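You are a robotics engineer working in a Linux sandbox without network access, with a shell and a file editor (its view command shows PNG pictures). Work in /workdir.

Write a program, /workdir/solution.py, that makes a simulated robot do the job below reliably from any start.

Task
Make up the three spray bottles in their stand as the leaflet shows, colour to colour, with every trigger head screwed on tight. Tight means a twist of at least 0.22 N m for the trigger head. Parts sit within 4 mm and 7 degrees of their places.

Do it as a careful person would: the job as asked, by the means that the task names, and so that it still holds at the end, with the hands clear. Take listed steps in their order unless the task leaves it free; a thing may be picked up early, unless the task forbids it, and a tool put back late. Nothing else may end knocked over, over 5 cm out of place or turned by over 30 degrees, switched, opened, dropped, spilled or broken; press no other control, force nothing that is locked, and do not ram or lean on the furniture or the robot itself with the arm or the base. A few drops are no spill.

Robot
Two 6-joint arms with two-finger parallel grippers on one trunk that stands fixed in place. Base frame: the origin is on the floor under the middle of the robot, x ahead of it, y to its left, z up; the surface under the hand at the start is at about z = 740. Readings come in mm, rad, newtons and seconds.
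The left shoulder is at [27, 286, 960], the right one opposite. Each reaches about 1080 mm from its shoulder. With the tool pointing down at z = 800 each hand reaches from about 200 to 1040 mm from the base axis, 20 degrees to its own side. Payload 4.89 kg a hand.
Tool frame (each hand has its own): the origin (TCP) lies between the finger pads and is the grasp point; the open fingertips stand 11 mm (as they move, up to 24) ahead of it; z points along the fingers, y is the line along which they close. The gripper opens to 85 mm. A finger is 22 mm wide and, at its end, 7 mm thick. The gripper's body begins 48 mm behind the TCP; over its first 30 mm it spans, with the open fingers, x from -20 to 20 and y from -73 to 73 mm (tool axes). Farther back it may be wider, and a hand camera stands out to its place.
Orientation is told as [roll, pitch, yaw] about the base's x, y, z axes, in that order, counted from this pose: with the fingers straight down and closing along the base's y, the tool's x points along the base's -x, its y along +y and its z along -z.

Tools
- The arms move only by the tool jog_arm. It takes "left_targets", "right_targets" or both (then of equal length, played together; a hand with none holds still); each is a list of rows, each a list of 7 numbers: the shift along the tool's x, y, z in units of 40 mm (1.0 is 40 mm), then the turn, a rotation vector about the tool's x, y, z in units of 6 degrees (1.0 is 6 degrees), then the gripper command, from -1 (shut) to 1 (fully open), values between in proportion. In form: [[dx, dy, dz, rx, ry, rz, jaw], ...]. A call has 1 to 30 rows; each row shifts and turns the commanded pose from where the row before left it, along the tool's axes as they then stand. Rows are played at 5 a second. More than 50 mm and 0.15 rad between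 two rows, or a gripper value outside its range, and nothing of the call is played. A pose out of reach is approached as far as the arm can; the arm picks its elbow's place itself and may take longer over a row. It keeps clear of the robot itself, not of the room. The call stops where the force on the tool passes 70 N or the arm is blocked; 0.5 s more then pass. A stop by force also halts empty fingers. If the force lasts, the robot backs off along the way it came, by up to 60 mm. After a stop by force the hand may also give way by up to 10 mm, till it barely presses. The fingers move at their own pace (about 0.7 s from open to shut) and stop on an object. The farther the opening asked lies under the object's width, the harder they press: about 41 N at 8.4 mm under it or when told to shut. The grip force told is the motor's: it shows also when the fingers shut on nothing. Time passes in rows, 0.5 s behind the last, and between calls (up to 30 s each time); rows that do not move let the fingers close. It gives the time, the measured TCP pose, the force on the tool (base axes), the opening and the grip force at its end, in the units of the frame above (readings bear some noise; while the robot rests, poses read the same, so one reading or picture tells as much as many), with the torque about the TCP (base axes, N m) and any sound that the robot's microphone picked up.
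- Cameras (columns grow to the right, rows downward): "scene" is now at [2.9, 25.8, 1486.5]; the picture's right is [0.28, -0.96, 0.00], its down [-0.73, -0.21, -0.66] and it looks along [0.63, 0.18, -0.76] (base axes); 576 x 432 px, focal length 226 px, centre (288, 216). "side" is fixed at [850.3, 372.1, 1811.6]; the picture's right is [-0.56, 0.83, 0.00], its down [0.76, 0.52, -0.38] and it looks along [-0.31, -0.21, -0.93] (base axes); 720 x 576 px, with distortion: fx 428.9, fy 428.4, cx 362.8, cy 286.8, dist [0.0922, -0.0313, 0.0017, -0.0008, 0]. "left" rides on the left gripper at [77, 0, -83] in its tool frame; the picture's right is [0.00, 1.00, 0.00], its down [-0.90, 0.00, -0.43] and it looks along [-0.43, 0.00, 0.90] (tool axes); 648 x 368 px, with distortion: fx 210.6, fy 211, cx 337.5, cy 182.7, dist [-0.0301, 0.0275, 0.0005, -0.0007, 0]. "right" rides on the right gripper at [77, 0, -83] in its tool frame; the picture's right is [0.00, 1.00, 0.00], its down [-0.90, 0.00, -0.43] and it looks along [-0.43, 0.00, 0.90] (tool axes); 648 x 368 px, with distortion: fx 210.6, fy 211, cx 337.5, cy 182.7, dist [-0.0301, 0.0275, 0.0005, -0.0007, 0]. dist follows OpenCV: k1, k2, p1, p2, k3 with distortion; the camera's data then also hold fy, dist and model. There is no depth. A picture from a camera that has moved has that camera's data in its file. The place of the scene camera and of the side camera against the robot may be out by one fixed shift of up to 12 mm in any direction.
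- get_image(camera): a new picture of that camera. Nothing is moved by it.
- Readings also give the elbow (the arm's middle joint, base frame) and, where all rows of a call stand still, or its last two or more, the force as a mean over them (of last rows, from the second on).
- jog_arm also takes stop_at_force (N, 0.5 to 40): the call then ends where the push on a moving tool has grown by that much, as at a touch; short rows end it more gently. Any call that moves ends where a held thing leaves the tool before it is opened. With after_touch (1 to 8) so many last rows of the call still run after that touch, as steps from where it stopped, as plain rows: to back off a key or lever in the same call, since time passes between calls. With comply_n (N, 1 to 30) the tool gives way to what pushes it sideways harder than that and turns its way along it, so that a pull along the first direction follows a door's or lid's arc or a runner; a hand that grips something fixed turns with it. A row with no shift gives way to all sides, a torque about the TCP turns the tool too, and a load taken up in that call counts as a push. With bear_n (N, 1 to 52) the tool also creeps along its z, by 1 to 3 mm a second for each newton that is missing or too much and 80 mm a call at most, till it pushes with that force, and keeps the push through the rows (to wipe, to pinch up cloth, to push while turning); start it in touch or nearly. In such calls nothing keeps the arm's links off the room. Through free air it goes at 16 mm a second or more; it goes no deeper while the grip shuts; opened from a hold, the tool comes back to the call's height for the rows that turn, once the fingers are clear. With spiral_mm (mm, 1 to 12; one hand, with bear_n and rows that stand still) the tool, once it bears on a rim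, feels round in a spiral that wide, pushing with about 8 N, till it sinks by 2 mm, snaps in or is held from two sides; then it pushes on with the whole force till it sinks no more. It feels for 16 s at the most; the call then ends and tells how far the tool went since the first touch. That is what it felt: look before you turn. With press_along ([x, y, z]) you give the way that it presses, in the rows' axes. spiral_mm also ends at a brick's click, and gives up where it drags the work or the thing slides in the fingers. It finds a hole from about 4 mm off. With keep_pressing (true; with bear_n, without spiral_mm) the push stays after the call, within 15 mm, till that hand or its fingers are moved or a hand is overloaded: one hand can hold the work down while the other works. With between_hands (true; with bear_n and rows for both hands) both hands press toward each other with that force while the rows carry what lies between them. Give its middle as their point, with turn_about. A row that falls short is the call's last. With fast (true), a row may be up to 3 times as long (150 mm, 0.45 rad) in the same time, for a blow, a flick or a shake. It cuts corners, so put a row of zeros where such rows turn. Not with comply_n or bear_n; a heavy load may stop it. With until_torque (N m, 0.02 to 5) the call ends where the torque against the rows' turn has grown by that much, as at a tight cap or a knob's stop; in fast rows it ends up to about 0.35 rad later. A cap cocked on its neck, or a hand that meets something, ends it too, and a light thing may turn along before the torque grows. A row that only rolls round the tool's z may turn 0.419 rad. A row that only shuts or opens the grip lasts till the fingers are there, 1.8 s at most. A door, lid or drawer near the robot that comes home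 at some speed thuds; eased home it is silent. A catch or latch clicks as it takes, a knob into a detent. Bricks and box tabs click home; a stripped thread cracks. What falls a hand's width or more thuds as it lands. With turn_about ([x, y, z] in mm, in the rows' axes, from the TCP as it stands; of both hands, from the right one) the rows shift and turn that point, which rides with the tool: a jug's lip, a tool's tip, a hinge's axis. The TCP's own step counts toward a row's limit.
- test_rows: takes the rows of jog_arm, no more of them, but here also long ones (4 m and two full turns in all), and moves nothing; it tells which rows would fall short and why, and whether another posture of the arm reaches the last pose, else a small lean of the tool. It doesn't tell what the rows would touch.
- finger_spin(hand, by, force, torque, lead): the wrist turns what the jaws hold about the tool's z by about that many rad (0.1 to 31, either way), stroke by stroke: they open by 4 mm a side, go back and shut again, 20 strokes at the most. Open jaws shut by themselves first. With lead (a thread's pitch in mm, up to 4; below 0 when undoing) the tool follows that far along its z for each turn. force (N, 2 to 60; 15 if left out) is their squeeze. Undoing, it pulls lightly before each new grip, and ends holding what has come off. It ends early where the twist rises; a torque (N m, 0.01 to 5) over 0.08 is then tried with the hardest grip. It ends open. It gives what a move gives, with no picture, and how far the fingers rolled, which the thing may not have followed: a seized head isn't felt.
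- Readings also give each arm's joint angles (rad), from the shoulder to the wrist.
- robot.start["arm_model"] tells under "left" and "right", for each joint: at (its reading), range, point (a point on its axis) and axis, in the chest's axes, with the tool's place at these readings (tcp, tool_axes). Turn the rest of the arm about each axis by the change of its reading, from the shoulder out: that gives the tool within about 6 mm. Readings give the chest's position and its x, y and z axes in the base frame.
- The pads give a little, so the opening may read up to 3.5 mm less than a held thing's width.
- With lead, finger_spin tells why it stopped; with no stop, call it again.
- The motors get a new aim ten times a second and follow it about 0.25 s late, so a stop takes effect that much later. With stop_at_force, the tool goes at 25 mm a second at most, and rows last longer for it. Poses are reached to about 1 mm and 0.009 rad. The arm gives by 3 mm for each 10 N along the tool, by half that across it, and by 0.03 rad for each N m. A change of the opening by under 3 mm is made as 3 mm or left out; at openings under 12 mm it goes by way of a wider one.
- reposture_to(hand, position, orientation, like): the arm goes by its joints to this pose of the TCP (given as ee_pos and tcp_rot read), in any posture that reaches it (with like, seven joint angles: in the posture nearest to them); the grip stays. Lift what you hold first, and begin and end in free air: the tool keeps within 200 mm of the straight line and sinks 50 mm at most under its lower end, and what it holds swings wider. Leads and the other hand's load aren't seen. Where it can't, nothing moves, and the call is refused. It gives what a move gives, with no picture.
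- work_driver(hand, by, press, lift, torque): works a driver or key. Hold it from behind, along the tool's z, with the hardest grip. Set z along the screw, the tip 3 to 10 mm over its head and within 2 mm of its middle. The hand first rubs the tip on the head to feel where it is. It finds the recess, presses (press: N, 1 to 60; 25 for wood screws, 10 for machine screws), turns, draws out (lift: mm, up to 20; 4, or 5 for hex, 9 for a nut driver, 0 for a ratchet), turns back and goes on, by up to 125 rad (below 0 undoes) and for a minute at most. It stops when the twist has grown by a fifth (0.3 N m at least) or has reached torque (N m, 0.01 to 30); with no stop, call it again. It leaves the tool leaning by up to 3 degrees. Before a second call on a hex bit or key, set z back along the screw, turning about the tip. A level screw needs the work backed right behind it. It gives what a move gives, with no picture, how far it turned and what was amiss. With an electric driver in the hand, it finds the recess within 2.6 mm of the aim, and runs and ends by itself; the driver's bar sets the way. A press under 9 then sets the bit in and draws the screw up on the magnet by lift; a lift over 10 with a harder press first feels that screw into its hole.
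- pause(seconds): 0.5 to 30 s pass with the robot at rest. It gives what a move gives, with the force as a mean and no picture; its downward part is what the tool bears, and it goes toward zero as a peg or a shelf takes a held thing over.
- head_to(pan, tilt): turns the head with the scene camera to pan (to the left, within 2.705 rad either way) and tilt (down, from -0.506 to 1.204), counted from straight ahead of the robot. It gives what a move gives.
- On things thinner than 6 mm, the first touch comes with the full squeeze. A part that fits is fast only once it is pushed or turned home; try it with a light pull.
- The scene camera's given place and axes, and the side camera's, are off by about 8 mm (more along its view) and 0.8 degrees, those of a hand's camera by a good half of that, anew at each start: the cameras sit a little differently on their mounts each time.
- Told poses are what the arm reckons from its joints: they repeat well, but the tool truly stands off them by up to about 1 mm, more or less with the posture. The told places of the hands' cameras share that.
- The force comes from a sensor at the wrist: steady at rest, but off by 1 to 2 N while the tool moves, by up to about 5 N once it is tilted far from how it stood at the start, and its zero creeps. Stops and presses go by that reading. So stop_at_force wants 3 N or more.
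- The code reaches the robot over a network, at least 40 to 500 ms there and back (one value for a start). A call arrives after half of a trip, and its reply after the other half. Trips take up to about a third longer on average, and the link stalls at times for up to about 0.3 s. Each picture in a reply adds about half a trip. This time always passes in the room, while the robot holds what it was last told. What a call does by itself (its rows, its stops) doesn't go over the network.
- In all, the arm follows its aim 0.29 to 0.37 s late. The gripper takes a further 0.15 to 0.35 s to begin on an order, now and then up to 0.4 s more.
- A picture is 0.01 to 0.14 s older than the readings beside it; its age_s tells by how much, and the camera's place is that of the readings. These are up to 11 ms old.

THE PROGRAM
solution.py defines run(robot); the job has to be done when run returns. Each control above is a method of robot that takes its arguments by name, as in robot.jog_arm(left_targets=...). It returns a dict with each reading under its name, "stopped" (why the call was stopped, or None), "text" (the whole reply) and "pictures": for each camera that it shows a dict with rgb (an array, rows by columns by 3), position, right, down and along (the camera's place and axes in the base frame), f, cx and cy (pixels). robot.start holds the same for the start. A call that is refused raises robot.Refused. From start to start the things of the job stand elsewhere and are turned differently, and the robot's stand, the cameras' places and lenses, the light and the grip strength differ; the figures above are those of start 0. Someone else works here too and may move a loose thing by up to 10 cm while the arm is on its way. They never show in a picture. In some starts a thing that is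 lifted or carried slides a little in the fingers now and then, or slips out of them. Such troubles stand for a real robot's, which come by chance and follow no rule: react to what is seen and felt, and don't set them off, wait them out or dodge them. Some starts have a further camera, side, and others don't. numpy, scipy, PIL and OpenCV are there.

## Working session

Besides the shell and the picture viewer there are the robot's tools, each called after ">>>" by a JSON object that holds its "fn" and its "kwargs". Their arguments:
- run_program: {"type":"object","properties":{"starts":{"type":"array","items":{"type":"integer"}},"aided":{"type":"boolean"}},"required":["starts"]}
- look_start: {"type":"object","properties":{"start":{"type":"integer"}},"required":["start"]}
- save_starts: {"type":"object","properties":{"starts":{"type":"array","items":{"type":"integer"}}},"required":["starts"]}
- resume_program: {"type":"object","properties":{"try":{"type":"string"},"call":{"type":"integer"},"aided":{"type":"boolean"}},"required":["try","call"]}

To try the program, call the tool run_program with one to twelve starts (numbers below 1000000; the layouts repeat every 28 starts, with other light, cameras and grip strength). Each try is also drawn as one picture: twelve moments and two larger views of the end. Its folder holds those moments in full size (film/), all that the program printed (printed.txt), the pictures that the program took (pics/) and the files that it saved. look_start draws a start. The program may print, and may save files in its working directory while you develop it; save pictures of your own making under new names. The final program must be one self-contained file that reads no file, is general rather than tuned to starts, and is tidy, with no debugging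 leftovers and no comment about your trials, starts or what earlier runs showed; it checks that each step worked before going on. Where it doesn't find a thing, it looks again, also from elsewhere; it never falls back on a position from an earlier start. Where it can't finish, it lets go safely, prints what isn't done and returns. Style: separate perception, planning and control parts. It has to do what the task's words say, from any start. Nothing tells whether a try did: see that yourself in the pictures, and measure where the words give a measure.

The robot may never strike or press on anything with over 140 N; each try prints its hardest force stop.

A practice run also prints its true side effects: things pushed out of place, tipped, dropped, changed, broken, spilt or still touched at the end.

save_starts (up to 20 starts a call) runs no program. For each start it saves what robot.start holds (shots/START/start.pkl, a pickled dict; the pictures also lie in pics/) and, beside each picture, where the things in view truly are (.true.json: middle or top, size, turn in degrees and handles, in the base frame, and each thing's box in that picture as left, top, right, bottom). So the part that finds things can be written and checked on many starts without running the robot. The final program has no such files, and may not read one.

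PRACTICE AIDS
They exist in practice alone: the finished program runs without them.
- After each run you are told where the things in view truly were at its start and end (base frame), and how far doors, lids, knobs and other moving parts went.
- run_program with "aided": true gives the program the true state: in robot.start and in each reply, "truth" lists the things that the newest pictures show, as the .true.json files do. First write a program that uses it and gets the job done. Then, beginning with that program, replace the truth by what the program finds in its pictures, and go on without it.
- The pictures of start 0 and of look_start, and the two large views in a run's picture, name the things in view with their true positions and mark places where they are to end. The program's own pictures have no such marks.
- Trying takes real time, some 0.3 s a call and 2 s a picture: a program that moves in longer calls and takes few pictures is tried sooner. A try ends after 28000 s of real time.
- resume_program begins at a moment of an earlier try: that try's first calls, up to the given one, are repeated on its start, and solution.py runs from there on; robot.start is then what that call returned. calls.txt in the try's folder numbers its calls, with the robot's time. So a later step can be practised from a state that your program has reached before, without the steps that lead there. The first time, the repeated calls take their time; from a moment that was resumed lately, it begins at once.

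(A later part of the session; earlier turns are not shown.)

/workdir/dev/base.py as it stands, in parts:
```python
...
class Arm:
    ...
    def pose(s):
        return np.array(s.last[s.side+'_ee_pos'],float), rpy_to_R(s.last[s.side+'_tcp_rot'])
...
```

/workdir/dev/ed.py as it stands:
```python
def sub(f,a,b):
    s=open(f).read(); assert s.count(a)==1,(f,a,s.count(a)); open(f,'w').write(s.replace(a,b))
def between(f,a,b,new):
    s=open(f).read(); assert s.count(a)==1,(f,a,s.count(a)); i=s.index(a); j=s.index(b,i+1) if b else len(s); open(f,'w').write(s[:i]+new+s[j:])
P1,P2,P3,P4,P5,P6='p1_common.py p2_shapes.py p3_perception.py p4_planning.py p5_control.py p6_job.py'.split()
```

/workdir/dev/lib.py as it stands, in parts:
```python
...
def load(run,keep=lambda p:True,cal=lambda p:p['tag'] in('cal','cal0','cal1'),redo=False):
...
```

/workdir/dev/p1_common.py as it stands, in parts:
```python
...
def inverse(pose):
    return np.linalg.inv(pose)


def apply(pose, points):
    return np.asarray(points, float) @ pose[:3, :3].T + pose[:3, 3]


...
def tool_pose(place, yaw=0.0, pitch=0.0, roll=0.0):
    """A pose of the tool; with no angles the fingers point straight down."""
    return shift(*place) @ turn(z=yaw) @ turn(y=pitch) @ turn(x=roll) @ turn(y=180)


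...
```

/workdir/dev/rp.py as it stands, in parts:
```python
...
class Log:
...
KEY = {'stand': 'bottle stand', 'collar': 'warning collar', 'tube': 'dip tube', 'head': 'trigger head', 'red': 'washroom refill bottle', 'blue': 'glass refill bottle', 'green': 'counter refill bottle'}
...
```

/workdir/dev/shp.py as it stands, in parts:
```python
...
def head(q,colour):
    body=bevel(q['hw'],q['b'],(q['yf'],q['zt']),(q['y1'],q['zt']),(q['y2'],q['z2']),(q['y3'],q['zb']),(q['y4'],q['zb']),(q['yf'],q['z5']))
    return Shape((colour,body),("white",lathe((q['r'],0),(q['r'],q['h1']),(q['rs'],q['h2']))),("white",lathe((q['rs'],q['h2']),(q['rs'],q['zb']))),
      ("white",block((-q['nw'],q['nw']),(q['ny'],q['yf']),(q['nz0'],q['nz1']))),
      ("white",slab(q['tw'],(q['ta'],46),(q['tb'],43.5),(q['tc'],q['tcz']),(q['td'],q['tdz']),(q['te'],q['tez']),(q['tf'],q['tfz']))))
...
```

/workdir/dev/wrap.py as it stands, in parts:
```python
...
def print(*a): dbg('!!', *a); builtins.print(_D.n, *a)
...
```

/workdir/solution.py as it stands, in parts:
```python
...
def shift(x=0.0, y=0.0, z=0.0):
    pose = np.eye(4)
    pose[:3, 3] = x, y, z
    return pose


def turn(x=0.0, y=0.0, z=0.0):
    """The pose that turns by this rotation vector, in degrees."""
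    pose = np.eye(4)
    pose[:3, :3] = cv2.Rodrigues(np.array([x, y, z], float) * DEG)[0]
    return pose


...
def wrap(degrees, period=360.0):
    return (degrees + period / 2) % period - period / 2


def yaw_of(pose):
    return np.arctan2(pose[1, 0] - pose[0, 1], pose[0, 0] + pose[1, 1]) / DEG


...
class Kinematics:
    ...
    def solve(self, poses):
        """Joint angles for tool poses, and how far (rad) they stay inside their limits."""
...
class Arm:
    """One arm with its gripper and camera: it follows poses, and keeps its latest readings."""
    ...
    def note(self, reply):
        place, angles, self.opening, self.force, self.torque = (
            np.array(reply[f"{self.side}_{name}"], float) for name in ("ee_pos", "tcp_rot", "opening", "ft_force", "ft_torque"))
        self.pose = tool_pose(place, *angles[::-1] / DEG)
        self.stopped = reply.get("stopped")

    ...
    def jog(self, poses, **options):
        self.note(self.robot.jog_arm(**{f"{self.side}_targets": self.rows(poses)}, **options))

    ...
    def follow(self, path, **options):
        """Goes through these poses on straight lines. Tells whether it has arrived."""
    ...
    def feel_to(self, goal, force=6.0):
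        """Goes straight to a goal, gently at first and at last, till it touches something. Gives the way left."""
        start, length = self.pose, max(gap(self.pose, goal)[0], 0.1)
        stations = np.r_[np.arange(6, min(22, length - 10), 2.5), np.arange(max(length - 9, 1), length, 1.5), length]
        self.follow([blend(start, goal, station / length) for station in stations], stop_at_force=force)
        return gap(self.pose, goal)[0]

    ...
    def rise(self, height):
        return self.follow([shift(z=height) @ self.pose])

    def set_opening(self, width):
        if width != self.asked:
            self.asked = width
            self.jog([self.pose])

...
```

View /workdir/dev/m.png

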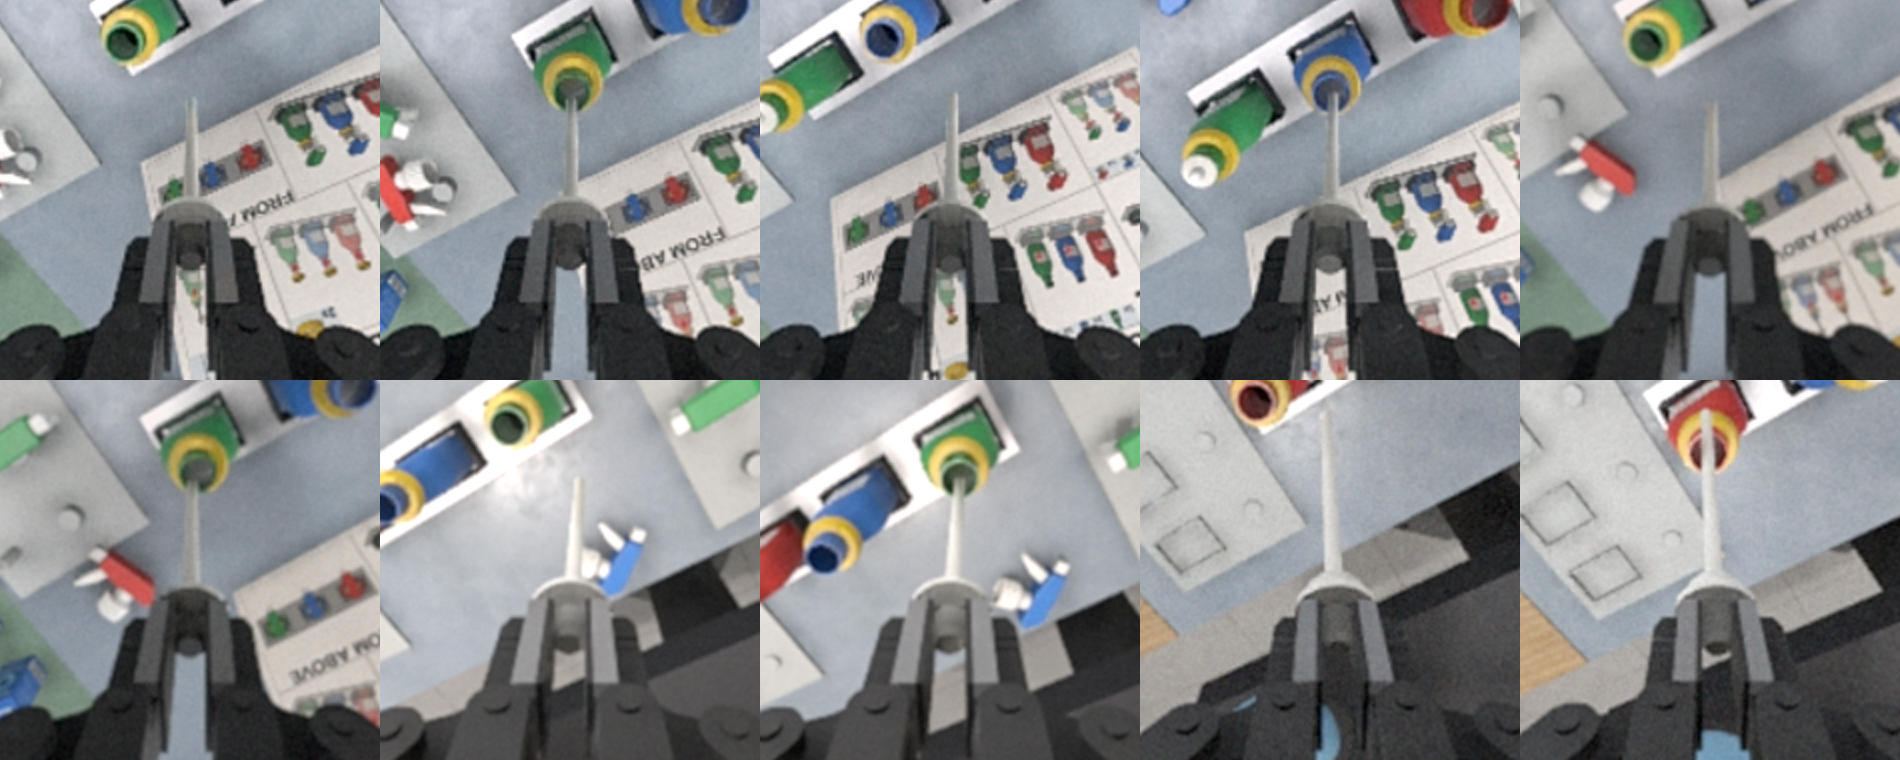

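```bash
cd /workdir/dev && export OMP_NUM_THREADS=1 && cat > slides.py <<'E'
# true centre of the held thing in the tool frame, at each picture between closing and opening
from rp import *
for run in sys.argv[1:]:
    L=Log(run); last=None; out=[]
    for n in L.pics:
        name,kw,r=L.calls[n-1]; side=kw['camera']; q=next(e[2] for e in L.calls[n-1::-1] if side+'_ee_pos' in e[2])
        T=tool_pose(q[side+'_ee_pos'],*np.degrees(q[side+'_tcp_rot'])[::-1]); held=q[side+'_grasp_force']>10
        ts=[t for t in r.get('truth') or [] if t['name'] in KEY.values() and 'stand' not in t['name']]
        if not ts: continue
        if not held: last=(T,ts); first=True; continue
        def loc(T,t): return apply(inverse(T),t['centre'])
        best=min(((np.linalg.norm(loc(T,t)-loc(last[0],u))+.2*np.linalg.norm(loc(T,t)),t,u) for t in ts for u in last[1] if t['name']==u['name']),key=lambda x:x[0],default=None)
        if best is None: continue
        _,t,u=best; d=loc(T,t)-loc(last[0],u); s='%d %s d%s t%d>%d F%.0f'%(n,t['name'][:4],d.round(0).astype(int),u['tilt'],t['tilt'],q[side+'_grasp_force'])
        if first: out.append(s)
        first=False
    print(run,' | '.join(out))
E
python slides.py 014_start0 014_start1 014_start3 014_start7
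```

```text
014_start0 142 wash d[ 0  1 -1] t0>1 F41 | 173 glas d[-1 -1  1] t0>1 F41 | 205 coun d[-1 -1  0] t0>0 F41 | 235 warn d[ 1  1 -1] t0>2 F32 | 266 warn d[0 0 0] t0>2 F40 | 299 warn d[ 0 -1  0] t15>2 F40 | 329 dip  d[-1  0  0] t0>1 F23 | 360 dip  d[ 0 -1  0] t0>1 F21 | 411 dip  d[0 0 1] t0>1 F28 | 442 trig d[2 2 1] t0>3 F41 | 497 trig d[0 1 1] t0>3 F41 | 568 trig d[1 1 1] t94>1 F38 | 595 trig d[-1 -1  0] t0>1 F41
014_start1 148 wash d[1 1 1] t0>0 F33 | 180 glas d[0 0 0] t0>1 F33 | 211 coun d[-1  0  0] t0>1 F33 | 244 warn d[0 0 0] t14>2 F27 | 274 warn d[-2  0  2] t0>2 F19 | 304 warn d[ 0 -1  0] t0>2 F32 | 335 dip  d[0 0 0] t0>1 F18 | 401 dip  d[-1 -1  1] t89>0 F21 | 435 dip  d[0 0 0] t0>1 F19 | 547 dip  d[0 0 0] t0>1 F22 | 620 dip  d[0 0 0] t89>1 F22 | 822 dip  d[1 1 1] t89>1 F18 | 855 dip  d[ 0 -1  0] t89>1 F22
014_start3 143 wash d[0 0 0] t0>0 F31 | 175 glas d[1 1 2] t0>0 F31 | 208 coun d[1 0 2] t0>1 F31
014_start7 148 wash d[-1  1  0] t0>1 F25 | 180 coun d[-1 -2  1] t0>1 F25 | 211 glas d[1 0 0] t90>0 F25 | 238 glas d[-1  0 -1] t0>1 F25 | 268 warn d[ 0 -1  0] t0>5 F20 | 300 warn d[-1  0  0] t0>1 F20 | 331 warn d[0 0 0] t0>3 F20 | 362 dip  d[ 0 -1  0] t0>1 F16 | 393 dip  d[1 1 0] t0>1 F14 | 424 dip  d[-1  0 -1] t0>1 F17 | 477 trig d[1 0 0] t0>3 F25 | 528 trig d[-1  1  0] t87>87 F24 | 559 trig d[ 0 -2  1] t94>93 F24 | 589 trig d[-1 -1  1] t94>0 F25 | 618 trig d[1 2 0] t0>1 F25 | 675 trig d[ 0 -1 -1] t89>86 F25 | 707 trig d[0 0 0] t94>88 F24 | 735 trig d[ 0 -2  0] t94>95 F25 | 762 trig d[1 0 1] t94>94 F25 | 790 trig d[0 1 0] t94>0 F24 | 817 trig d[0 0 0] t0>2 F25 | 846 trig d[1 0 0] t8>1 F24 | 876 trig d[1 0 0] t0>2 F25 | 905 trig d[0 0 0] t8>3 F24 | 933 trig d[-1  0 -1] t0>1 F25 | 963 trig d[0 0 0] t0>2 F25
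```

```bash
cd /workdir/dev && cat > exp.py <<'E'

import pickle, glob
def run(robot):
    np.set_printoptions(suppress=True, precision=2)
    now = robot.start
    side = 'left' if now['left_grasp_force'] > 10 else 'right'
    robot.start = pickle.load(open('/workdir/runs/014_start7/log.pkl', 'rb'))[0][2]
    arm = Arm(robot, side); arm.note(now); arm.asked = 14
    xy = arm.pose[:2, 3].copy()
    def tr():
        T = robot.get_image(camera=side)['truth']
        g = lambda k: min((t for t in T if k in t['name']), key=lambda t: np.linalg.norm(t['centre'][:2] - xy))
        h, b = g('trigger head'), g('refill'); return 'H z%.0f y%.0f t%d B z%.0f y%.0f rel %.0f' % (h['centre'][2], h['yaw'], h['tilt'], b['centre'][2], b['yaw'], wrap(h['yaw'] - b['yaw'], 180))
    yaw = lambda: yaw_of(arm.pose @ turn(y=180))
    at = lambda a, z=None: tool_pose((*xy, arm.pose[2, 3] if z is None else z), a)
    def room(sense):
        A = np.arange(5, 181, 5); return 5 * np.argmin(np.r_[arm.kinematics.solve(np.array([at(yaw() + sense * a) for a in A]))[1] > 0, False])
    def tw(a, step=6, **o):
        y, z = yaw(), arm.pose[2, 3]
        arm.jog([at(y + b, z + 3 * b / 360) for b in np.linspace(0, a, int(np.ceil(abs(a) / step)) + 1)[1:]], **o); return a / 2 + wrap(yaw() - y - a / 2)
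    def regrip(sense):
        y, z = yaw(), arm.pose[2, 3]; arm.set_opening(50)
        arm.follow([at(y, z + 48), at(y - 90 * sense, z + 48), at(y - 180 * sense, z + 48), at(y - 180 * sense, z)]); arm.set_opening(14)
    def go(total, **o):
        done = 0; s = np.sign(total)
        while s * (total - done) > 2:
            r = room(s)
            if r < 20: regrip(s); continue
            done += tw(s * min(r, abs(total - done)), **o)
            if arm.stopped: print('stopped', done, arm.stopped); break
        return done
    print('start', arm.pose[:3, 3], tr())
    z0 = arm.pose[2, 3]
    arm.rise(20); print('lifted', tr()); arm.feel_to(at(yaw(), z0 - 3)); print('on', arm.pose[2, 3], tr())
    for trial in range(3):
        if trial == 1: arm.jog([arm.pose] * 3, bear_n=8); print('pressed', arm.pose[2, 3])
        done = -go(-660, **({} if trial == 2 else dict(bear_n=6)), until_torque=.15)
        if room(-1) < 150: regrip(-1)
        o = []
        while done < 860:
            done -= tw(-6, 2); o.append('%.0f:%.2f' % (done, arm.torque[2]))
            if arm.torque[2] > .42: break
        print(trial, ' '.join(o), 'z', arm.pose[2, 3], tr())
        back = go(done + (20, 5, 40)[trial]); print('back', back, arm.pose[2, 3], tr())
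        arm.rise(20); print('lifted', tr())
        if trial < 2:
            s = 1 if room(1) > 60 else -1
            arm.follow([at(yaw() + 50 * s)]); arm.feel_to(at(yaw(), z0 - 3)); print('on', arm.pose[2, 3], tr())
E
cat p[1-5]_*.py exp.py > ../solution.py
```

```text
(no output)
```

>>> {"fn": "resume_program", "kwargs": {"try": "014_start7", "call": 622, "aided": true}}

```text
start 7: the program ran to its end; ended at 1717 s after 184 calls; force stops 0; side effects: none; picture: runs/015_start7/film.png
truly, at the start (base frame, mm): bottle stand middle [484.0, 70.0, 763.0], turned -91.0 degrees; washroom refill bottle middle [470.0, 396.0, 834.0], turned -90.0 degrees; warning collar middle [376.0, 81.0, 745.0], turned -28.0 degrees; dip tube middle [377.0, -303.0, 835.0], turned -87.0 degrees; glass refill bottle middle [710.0, 421.0, 762.0], turned -83.0 degrees; warning collar middle [373.0, 162.0, 745.0], turned -42.0 degrees; dip tube middle [473.0, -297.0, 835.0], turned -87.0 degrees; counter refill bottle middle [418.0, 294.0, 834.0], turned 138.0 degrees; warning collar middle [394.0, 484.0, 745.0], turned -159.0 degrees; dip tube middle [567.0, -291.0, 835.0], turned -87.0 degrees; trigger head middle [369.0, -387.0, 757.0], turned -103.0 degrees; trigger head middle [286.0, -173.0, 760.0], turned -148.0 degrees; trigger head middle [466.0, -191.0, 782.0], turned -177.0 degrees; cistern block box middle [610.0, -435.0, 781.0], turned -86.0 degrees; yellow display tray left front ear middle [561.0, -589.0, 741.0], turned to 0.0 degrees (shut 90.0, open 0.0); cistern block box middle [700.0, -430.0, 781.0], turned -96.0 degrees
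truly, at the end (base frame, mm): bottle stand middle [483.0, 69.0, 763.0], turned -90.0 degrees; washroom refill bottle middle [464.0, 188.0, 854.0], turned -90.0 degrees; warning collar middle [482.0, -45.0, 899.0], turned -56.0 degrees; dip tube middle [482.0, -45.0, 854.0], turned -64.0 degrees; glass refill bottle middle [483.0, 69.0, 839.0], turned -92.0 degrees; warning collar middle [483.0, 69.0, 899.0], turned -39.0 degrees; dip tube middle [459.0, 188.0, 868.0], turned -30.0 degrees; counter refill bottle middle [482.0, -45.0, 839.0], turned 94.0 degrees; warning collar middle [447.0, 191.0, 912.0], turned 171.0 degrees; dip tube middle [482.0, 69.0, 854.0], turned -59.0 degrees; trigger head middle [441.0, 177.0, 953.0], turned 13.0 degrees; trigger head middle [286.0, -173.0, 760.0], turned -148.0 degrees; trigger head middle [466.0, -44.0, 940.0], turned -93.0 degrees; bottle board middle [469.0, 351.0, 748.0], turned -90.0 degrees; spray leaflet middle [775.0, 23.0, 873.0], turned -79.0 degrees; bathroom cleaner ticket middle [536.0, 768.0, 771.0], turned -90.0 degrees
truly, parts that move: yellow display tray left front ear turns from 90 (shut) to 0 (open) degrees: 0 at the start, 0 to 0 on the way, 0 at the end; yellow display tray left inner wall turns from 90 (shut) to 0 (open) degrees: 0 at the start, 0 to 0 on the way, 0 at the end; yellow display tray front wall turns from 90 (shut) to 0 (open) degrees: 0 at the start, 0 to 0 on the way, 0 at the end
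start [484.7 183.7 970.3] H z946 y-75 t0 B z839 y-89 rel 14
lifted H z964 y-75 t0 B z857 y-89 rel 14
on 970.5 H z946 y-75 t0 B z839 y-89 rel 14
0 666:0.01 672:0.02 678:0.03 684:0.03 690:0.04 696:0.02 702:0.04 708:0.03 714:0.02 720:0.02 726:0.04 732:0.10 738:0.06 744:0.11 750:0.14 755:0.37 762:0.03 768:0.03 774:0.03 780:0.02 786:0.06 792:0.05 798:0.04 804:0.05 808:0.89 z 953.0 H z938 y-155 t0 B z838 y-97 rel -58
back 827.7372428277428 957.5 H z946 y-53 t0 B z839 y-86 rel 33
lifted H z965 y-53 t0 B z839 y-86 rel 33
on 967.7 H z956 y-103 t1 B z839 y-86 rel -17
pressed 957.9
1 666:0.02 672:0.02 678:0.01 684:0.02 690:0.02 696:0.05 702:0.03 708:0.04 714:0.03 720:0.03 726:0.02 732:0.04 737:0.07 744:0.04 749:0.21 755:0.56 z 943.2 H z940 y-130 t0 B z839 y-96 rel -34
stopped 394.25519820348165 stopped in row 22 (right hand): the held thing left the tool; the commanded pose is now the measured one
back 394.25519820348165 946.0 H z942 y72 t13 B z845 y-89 rel -19
lifted H z942 y73 t12 B z845 y-89 rel -18
on 965.8 H z942 y75 t12 B z845 y-89 rel -16
2 666:-0.01 672:0.00 678:0.01 684:0.02 690:0.03 696:0.04 702:0.04 708:0.01 714:0.01 720:0.05 726:0.04 732:0.05 738:0.03 744:0.01 750:0.01 756:0.02 762:0.02 768:0.00 774:-0.03 780:0.00 786:0.00 792:0.01 798:0.01 804:0.01 810:-0.01 816:-0.02 822:-0.02 828:0.00 834:-0.01 840:0.00 846:0.00 852:-0.02 858:0.00 864:0.00 z 965.0 H z953 y17 t18 B z851 y-90 rel -73
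back 903.5389288636829 969.2 H z953 y13 t16 B z854 y-90 rel -77
lifted H z953 y13 t16 B z854 y-90 rel -77
```

```bash
cd /workdir/runs
ls 015_start7; grep -il "crack\|click" -r 015_start7/*.txt 014_*/*.txt; sed -n '1,3p;640,660p' 015_start7/calls.txt | cut -c1-220; cd ../dev; python - <<'E'
import pickle
L=pickle.load(open('/workdir/runs/014_start7/log.pkl','rb')); C=[e for e in L[1:] if not isinstance(e[2],str)]
for n in (499,644,645): print(n,C[n-1][2]['text'][:1100],'\n')
print(C[644][2].keys())
E
```

```text
calls.txt
film
film.png
pics
printed.txt
solution.py
1 1.0 s jog_arm
2 2.3 s jog_arm
3 7.4 s jog_arm
640 1290.4 s jog_arm
641 1292.5 s jog_arm
642 1298.9 s jog_arm
643 1300.4 s jog_arm
644 1301.9 s jog_arm
645 1303.3 s jog_arm
646 1304.8 s jog_arm
647 1306.3 s jog_arm
648 1307.8 s jog_arm
649 1309.2 s jog_arm
650 1310.7 s jog_arm
651 1312.2 s jog_arm
652 1313.7 s jog_arm
653 1315.1 s jog_arm
654 1316.6 s jog_arm
655 1318.1 s jog_arm
656 1319.5 s jog_arm
657 1321.0 s jog_arm
658 1322.5 s jog_arm
659 1324.0 s jog_arm
660 1325.4 s jog_arm
499 t: 949.0
left_ee_pos: [480.7, -44.5, 964.6]
left_tcp_rot: [-0.006, -0.002, 2.903]
left_ft_force: [0.5, 0.2, 0.6]
left_ft_torque: [-0.06, 0.04, 0.09]
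left_opening: 28.1
left_grasp_force: 24.7
left_joint angles: [0.621, 0.365, 0.0, 1.6, 1.96, 1.576, -2.759]
left_elbow: [179.0, 325.9, 1356.8]
right_ee_pos: [381.8, -698.7, 1149.1]
right_tcp_rot: [0.0, -0.004, -0.002]
right_ft_force: [1.6, -0.6, -1.1]
right_ft_torque: [0.13, 0.21, -0.01]
right_opening: 20.0
right_grasp_force: 0.1
right_joint angles: [-1.037, -0.209, 0.0, 1.74, 1.532, 1.567, -1.035]
right_elbow: [20.9, -341.2, 1375.9]
left joints allow a turn about the tool's z of: [0.175, -5.76]
chest position: [0.0, 0.0, 959.8]
chest axes: [[1.0, 0.0, -0.0001], [0.0, 1.0, 0.0001], [0.0001, -0.0001, 1.0]]
head pan, tilt: [0.007, 1.004]
stopped in row 30 (left hand): the torque grew by the amount asked; the commanded pose is now the measured one 

644 t: 1321.0
left_ee_pos: [383.1, 759.7, 1148.8]
left_tcp_rot: [-0.002, 0.005, -0.004]
left_ft_force: [-0.3, 0.1, -0.5]
left_ft_torque: [-0.03, -0.03, 0.01]
left_opening: 44.8
left_grasp_force: 0.0
left_joint angles: [-1.098, -0.098, 0.0, 1.648, 1.546, 1.576, -1.1]
left_elbow: [47.0, 380.0, 1382.8]
right_ee_pos: [483.9, 183.4, 963.1]
right_tcp_rot: [0.005, -0.012, -0.234]
right_ft_force: [2.0, -0.5, 3.8]
right_ft_torque: [0.16, 0.03, 0.12]
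right_opening: 28.1
right_grasp_force: 25.0
right_joint angles: [0.778, 0.614, 0.0, 1.223, 1.848, 1.578, 1.011]
right_elbow: [229.9, -243.1, 1307.1]
right joints allow a turn about the tool's z of: [1.92, -4.014]
chest position: [-0.2, 0.1, 959.8]
chest axes: [[1.0, 0.0, 0.0001], [0.0, 1.0, 0.0], [-0.0001, 0.0, 1.0]]
head pan, tilt: [0.007, 1.004] 

645 t: 1327.9
left_ee_pos: [383.2, 759.7, 1148.7]
left_tcp_rot: [-0.002, 0.005, -0.004]
left_ft_force: [0.1, -0.3, -0.9]
left_ft_torque: [0.05, 0.01, 0.0]
left_opening: 44.8
left_grasp_force: 0.0
left_joint angles: [-1.098, -0.098, 0.0, 1.648, 1.546, 1.576, -1.1]
left_elbow: [47.0, 380.0, 1382.8]
right_ee_pos: [484.0, 183.6, 962.7]
right_tcp_rot: [0.005, -0.01, -0.981]
right_ft_force: [0.5, -0.8, 1.1]
right_ft_torque: [0.21, 0.07, 0.04]
right_opening: 28.1
right_grasp_force: 25.1
right_joint angles: [0.78, 0.618, 0.0, 1.215, 1.838, 1.581, 1.761]
right_elbow: [230.1, -241.8, 1306.1]
right joints allow a turn about the tool's z of: [1.222, -4.712]
chest position: [-0.1, 0.1, 959.8]
chest axes: [[1.0, 0.0, 0.0], [0.0, 1.0, 0.0], [0.0, 0.0, 1.0]]
head pan, tilt: [0.007, 1.004]
stopped in row 30 (right hand): the torque grew by the amount asked; the commanded pose is now the measured one 

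dict_keys(['stopped', 'text', 't', 'left_ee_pos', 'left_tcp_rot', 'left_ft_force', 'left_ft_torque', 'left_opening', 'left_grasp_force', 'left_joint angles', 'left_elbow', 'right_ee_pos', 'right_tcp_rot', 'right_ft_force', 'right_ft_torque', 'right_opening', 'right_grasp_force', 'right_joint angles', 'right_elbow', "right joints allow a turn about the tool's z of", 'chest position', 'chest axes', 'head pan, tilt', 'stopped in row 30 (right hand)', 'truth', 'pictures'])
```

View /workdir/runs/015_start7/film.png

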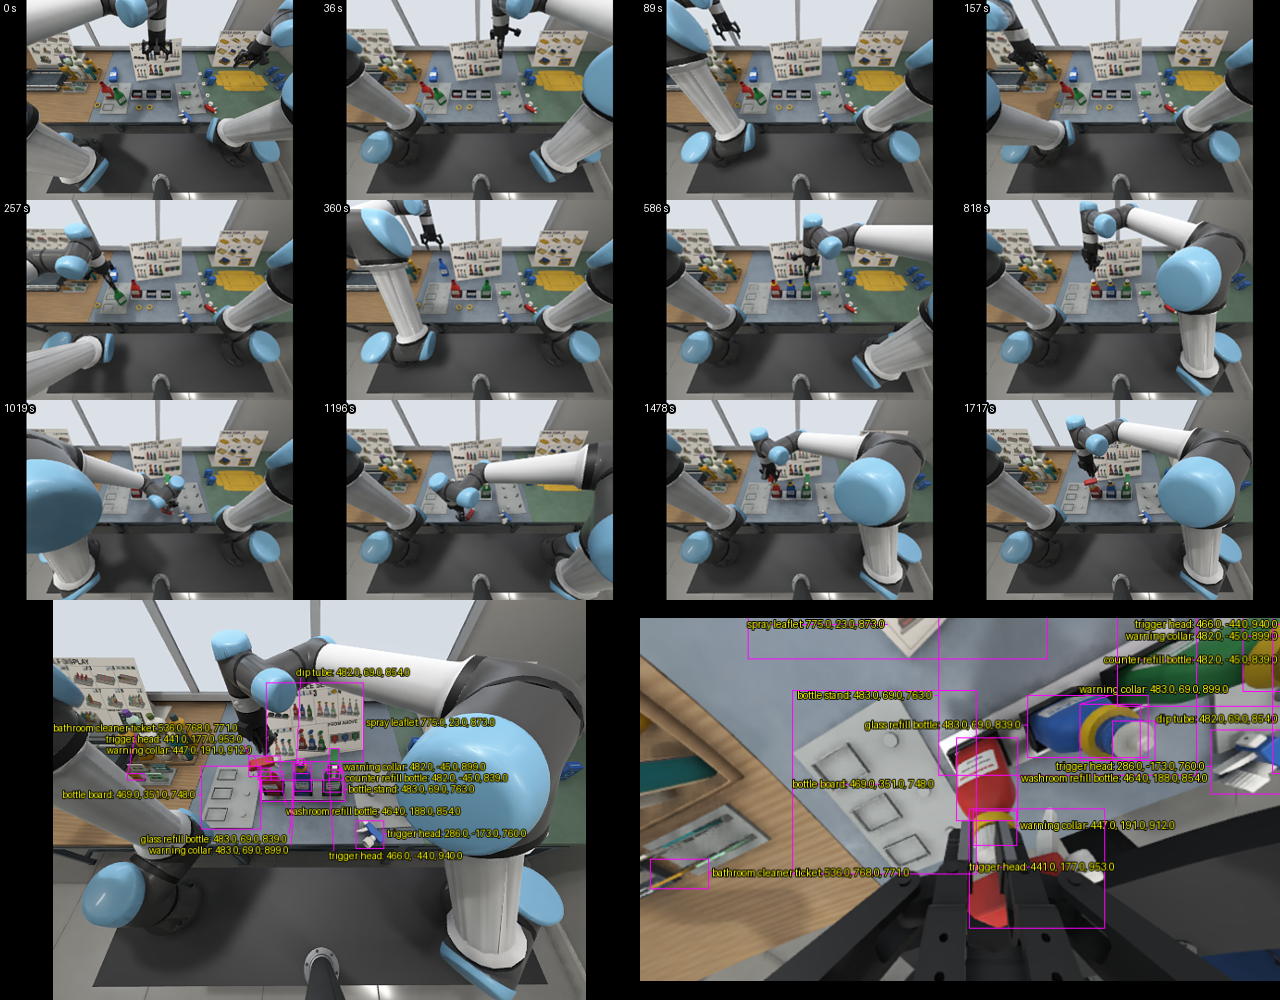

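```bash
cd /workdir/dev && python - <<'E'
from ed import *
between('exp.py',"    print('start', arm.pose",None,'''    print('start', arm.pose[:3, 3], tr())
    for trial in range(2):
        S['z'] = arm.pose[2, 3]
        done = -go(-715)
        if room(-1) < 150: regrip(-1)
        o = []
        while done < 860:
            done -= tw(-2.5, 2.5); o.append('%.0f:%.2f/%.0f%s' % (done, arm.torque[2], arm.force[2], H[0]))
            if arm.torque[2] > .7: break
        print(trial, ' '.join(o), 'z', arm.pose[2, 3], tr()); o = []
        for k in range(8):
            done -= tw(4, 4); o.append('%.0f:%.2f' % (done, arm.torque[2]))
        print('undo', ' '.join(o), tr())
        done -= go(done + 10)
        for k in range(6):
            here = arm.pose; arm.follow([shift(z=8) @ here]); t = tr(); print('lift at %.0f' % done, t, 'F', arm.force[2])
            if 'B z839' in t or 'B z838' in t: break
            arm.follow([here]); done -= go(15)
        arm.rise(12)
        arm.follow([at(yaw() + (60 if room(1) > 70 else -60))]); arm.feel_to(at(yaw(), 967.3)); print('on', arm.pose[2, 3], tr())
''')
sub('exp.py',"y, z = yaw(), arm.pose[2, 3]\n        arm.jog([at(y + b, z + 3 * b / 360) for b in np.linspace(0, a, int(np.ceil(abs(a) / step)) + 1)[1:]], **o); return a / 2 + wrap(yaw() - y - a / 2)",
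"y, z = yaw(), S['z']\n        arm.jog([at(y + b, z + 3 * b / 360) for b in np.linspace(0, a, int(np.ceil(abs(a) / step)) + 1)[1:]], **o); d = a / 2 + wrap(yaw() - y - a / 2); S['z'] += d / 120; return d")
sub('exp.py',"y, z = yaw(), arm.pose[2, 3]; arm.set_opening(50)","y, z = yaw(), S['z']; arm.set_opening(50)")
sub('exp.py',"    xy = arm.pose[:2, 3].copy()\n","""    xy = arm.pose[:2, 3].copy(); S = {}; H = ['']; note = arm.note
    def note2(r): H[0] = r.get('heard') or ''; note(r)
    arm.note = note2
""")
sub('exp.py',"return 'H z%.0f y%.0f t%d B z%.0f y%.0f rel %.0f' % (","return 'T%s C%s ' % (g('dip')['centre'][2], g('collar')['centre'][2]) + 'H z%.0f y%.0f t%d B z%.0f y%.0f rel %.0f' % (")
E
cat p[1-5]_*.py exp.py > ../solution.py
```

```text
(no output)
```

>>> {"fn": "resume_program", "kwargs": {"try": "014_start7", "call": 622, "aided": true}}

```text
start 7: the program ran to its end; ended at 1587 s after 134 calls; force stops 0; side effects: spray head0 is still touched; picture: runs/016_start7/film.png
truly, at the start (base frame, mm): bottle stand middle [484.0, 70.0, 763.0], turned -91.0 degrees; washroom refill bottle middle [470.0, 396.0, 834.0], turned -90.0 degrees; warning collar middle [376.0, 81.0, 745.0], turned -28.0 degrees; dip tube middle [377.0, -303.0, 835.0], turned -87.0 degrees; glass refill bottle middle [710.0, 421.0, 762.0], turned -83.0 degrees; warning collar middle [373.0, 162.0, 745.0], turned -42.0 degrees; dip tube middle [473.0, -297.0, 835.0], turned -87.0 degrees; counter refill bottle middle [418.0, 294.0, 834.0], turned 138.0 degrees; warning collar middle [394.0, 484.0, 745.0], turned -159.0 degrees; dip tube middle [567.0, -291.0, 835.0], turned -87.0 degrees; trigger head middle [369.0, -387.0, 757.0], turned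 -103.0 degrees; trigger head middle [286.0, -173.0, 760.0], turned -148.0 degrees; trigger head middle [466.0, -191.0, 782.0], turned -177.0 degrees; cistern block box middle [610.0, -435.0, 781.0], turned -86.0 degrees; yellow display tray left front ear middle [561.0, -589.0, 741.0], turned to 0.0 degrees (shut 90.0, open 0.0); cistern block box middle [700.0, -430.0, 781.0], turned -96.0 degrees
truly, at the end (base frame, mm): bottle stand middle [484.0, 70.0, 763.0], turned -91.0 degrees; washroom refill bottle middle [484.0, 185.0, 839.0], turned -91.0 degrees; warning collar middle [482.0, -45.0, 899.0], turned -56.0 degrees; glass refill bottle middle [484.0, 69.0, 839.0], turned -92.0 degrees; warning collar middle [484.0, 69.0, 899.0], turned -39.0 degrees; dip tube middle [484.0, 184.0, 854.0], turned -33.0 degrees; counter refill bottle middle [482.0, -45.0, 839.0], turned 94.0 degrees; warning collar middle [483.0, 186.0, 900.0], turned -180.0 degrees; dip tube middle [483.0, 69.0, 854.0], turned -59.0 degrees; trigger head middle [498.0, 178.0, 946.0], turned 64.0 degrees; trigger head middle [286.0, -173.0, 760.0], turned -148.0 degrees; trigger head middle [466.0, -44.0, 940.0], turned -93.0 degrees; bottle board middle [469.0, 351.0, 748.0], turned -90.0 degrees; spray leaflet middle [775.0, 23.0, 873.0], turned -79.0 degrees; bathroom cleaner ticket middle [536.0, 768.0, 771.0], turned -90.0 degrees; bleach ticket middle [536.0, 672.0, 771.0], turned -90.0 degrees
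truly, parts that move: yellow display tray left front ear turns from 90 (shut) to 0 (open) degrees: 0 at the start, 0 to 0 on the way, 0 at the end
start [484.7 183.7 970.3] T854.0 C899.0 H z946 y-75 t0 B z839 y-89 rel 14
0 718:0.02/2 720:0.03/4 723:0.02/4 725:0.03/7 727:0.08/10 730:0.07/12 732:0.08/5 735:0.10/7 737:0.06/12 740:0.08/5 743:0.15/5 744:0.39/1 746:0.76/-6 z 962.7 T855.0 C900.0 H z940 y-101 t0 B z840 y-97 rel -4
undo 744:0.00 740:0.01 736:-0.01 733:-0.57 729:-0.79 725:-0.53 720:-0.30 716:-0.08 T856.0 C901.0 H z942 y-73 t0 B z841 y-86 rel 13
lift at -10 T854.0 C899.0 H z954 y-65 t0 B z839 y-86 rel 21 F -1.2
on 970.1 T854.0 C899.0 H z946 y-5 t0 B z839 y-87 rel 82
1 717:0.02/0 720:0.04/2 722:0.02/5 725:0.03/5 727:0.04/5 730:0.06/4 732:0.09/4 735:0.08/6 737:0.12/8 739:0.15/15 742:0.07/11 744:0.10/5 747:0.46/1 749:0.71/-0 z 962.9 T854.0 C900.0 H z940 y-33 t0 B z839 y-97 rel 64
undo 746:0.00 742:0.00 738:-0.04 735:-0.60 731:-0.82 727:-0.56 722:-0.34 718:-0.10 T855.0 C900.0 H z940 y-5 t0 B z840 y-86 rel 81
lift at -10 T854.0 C899.0 H z954 y4 t0 B z839 y-86 rel -90 F -0.8
on 969.8 T854.0 C900.0 H z946 y64 t1 B z839 y-91 rel -25
```

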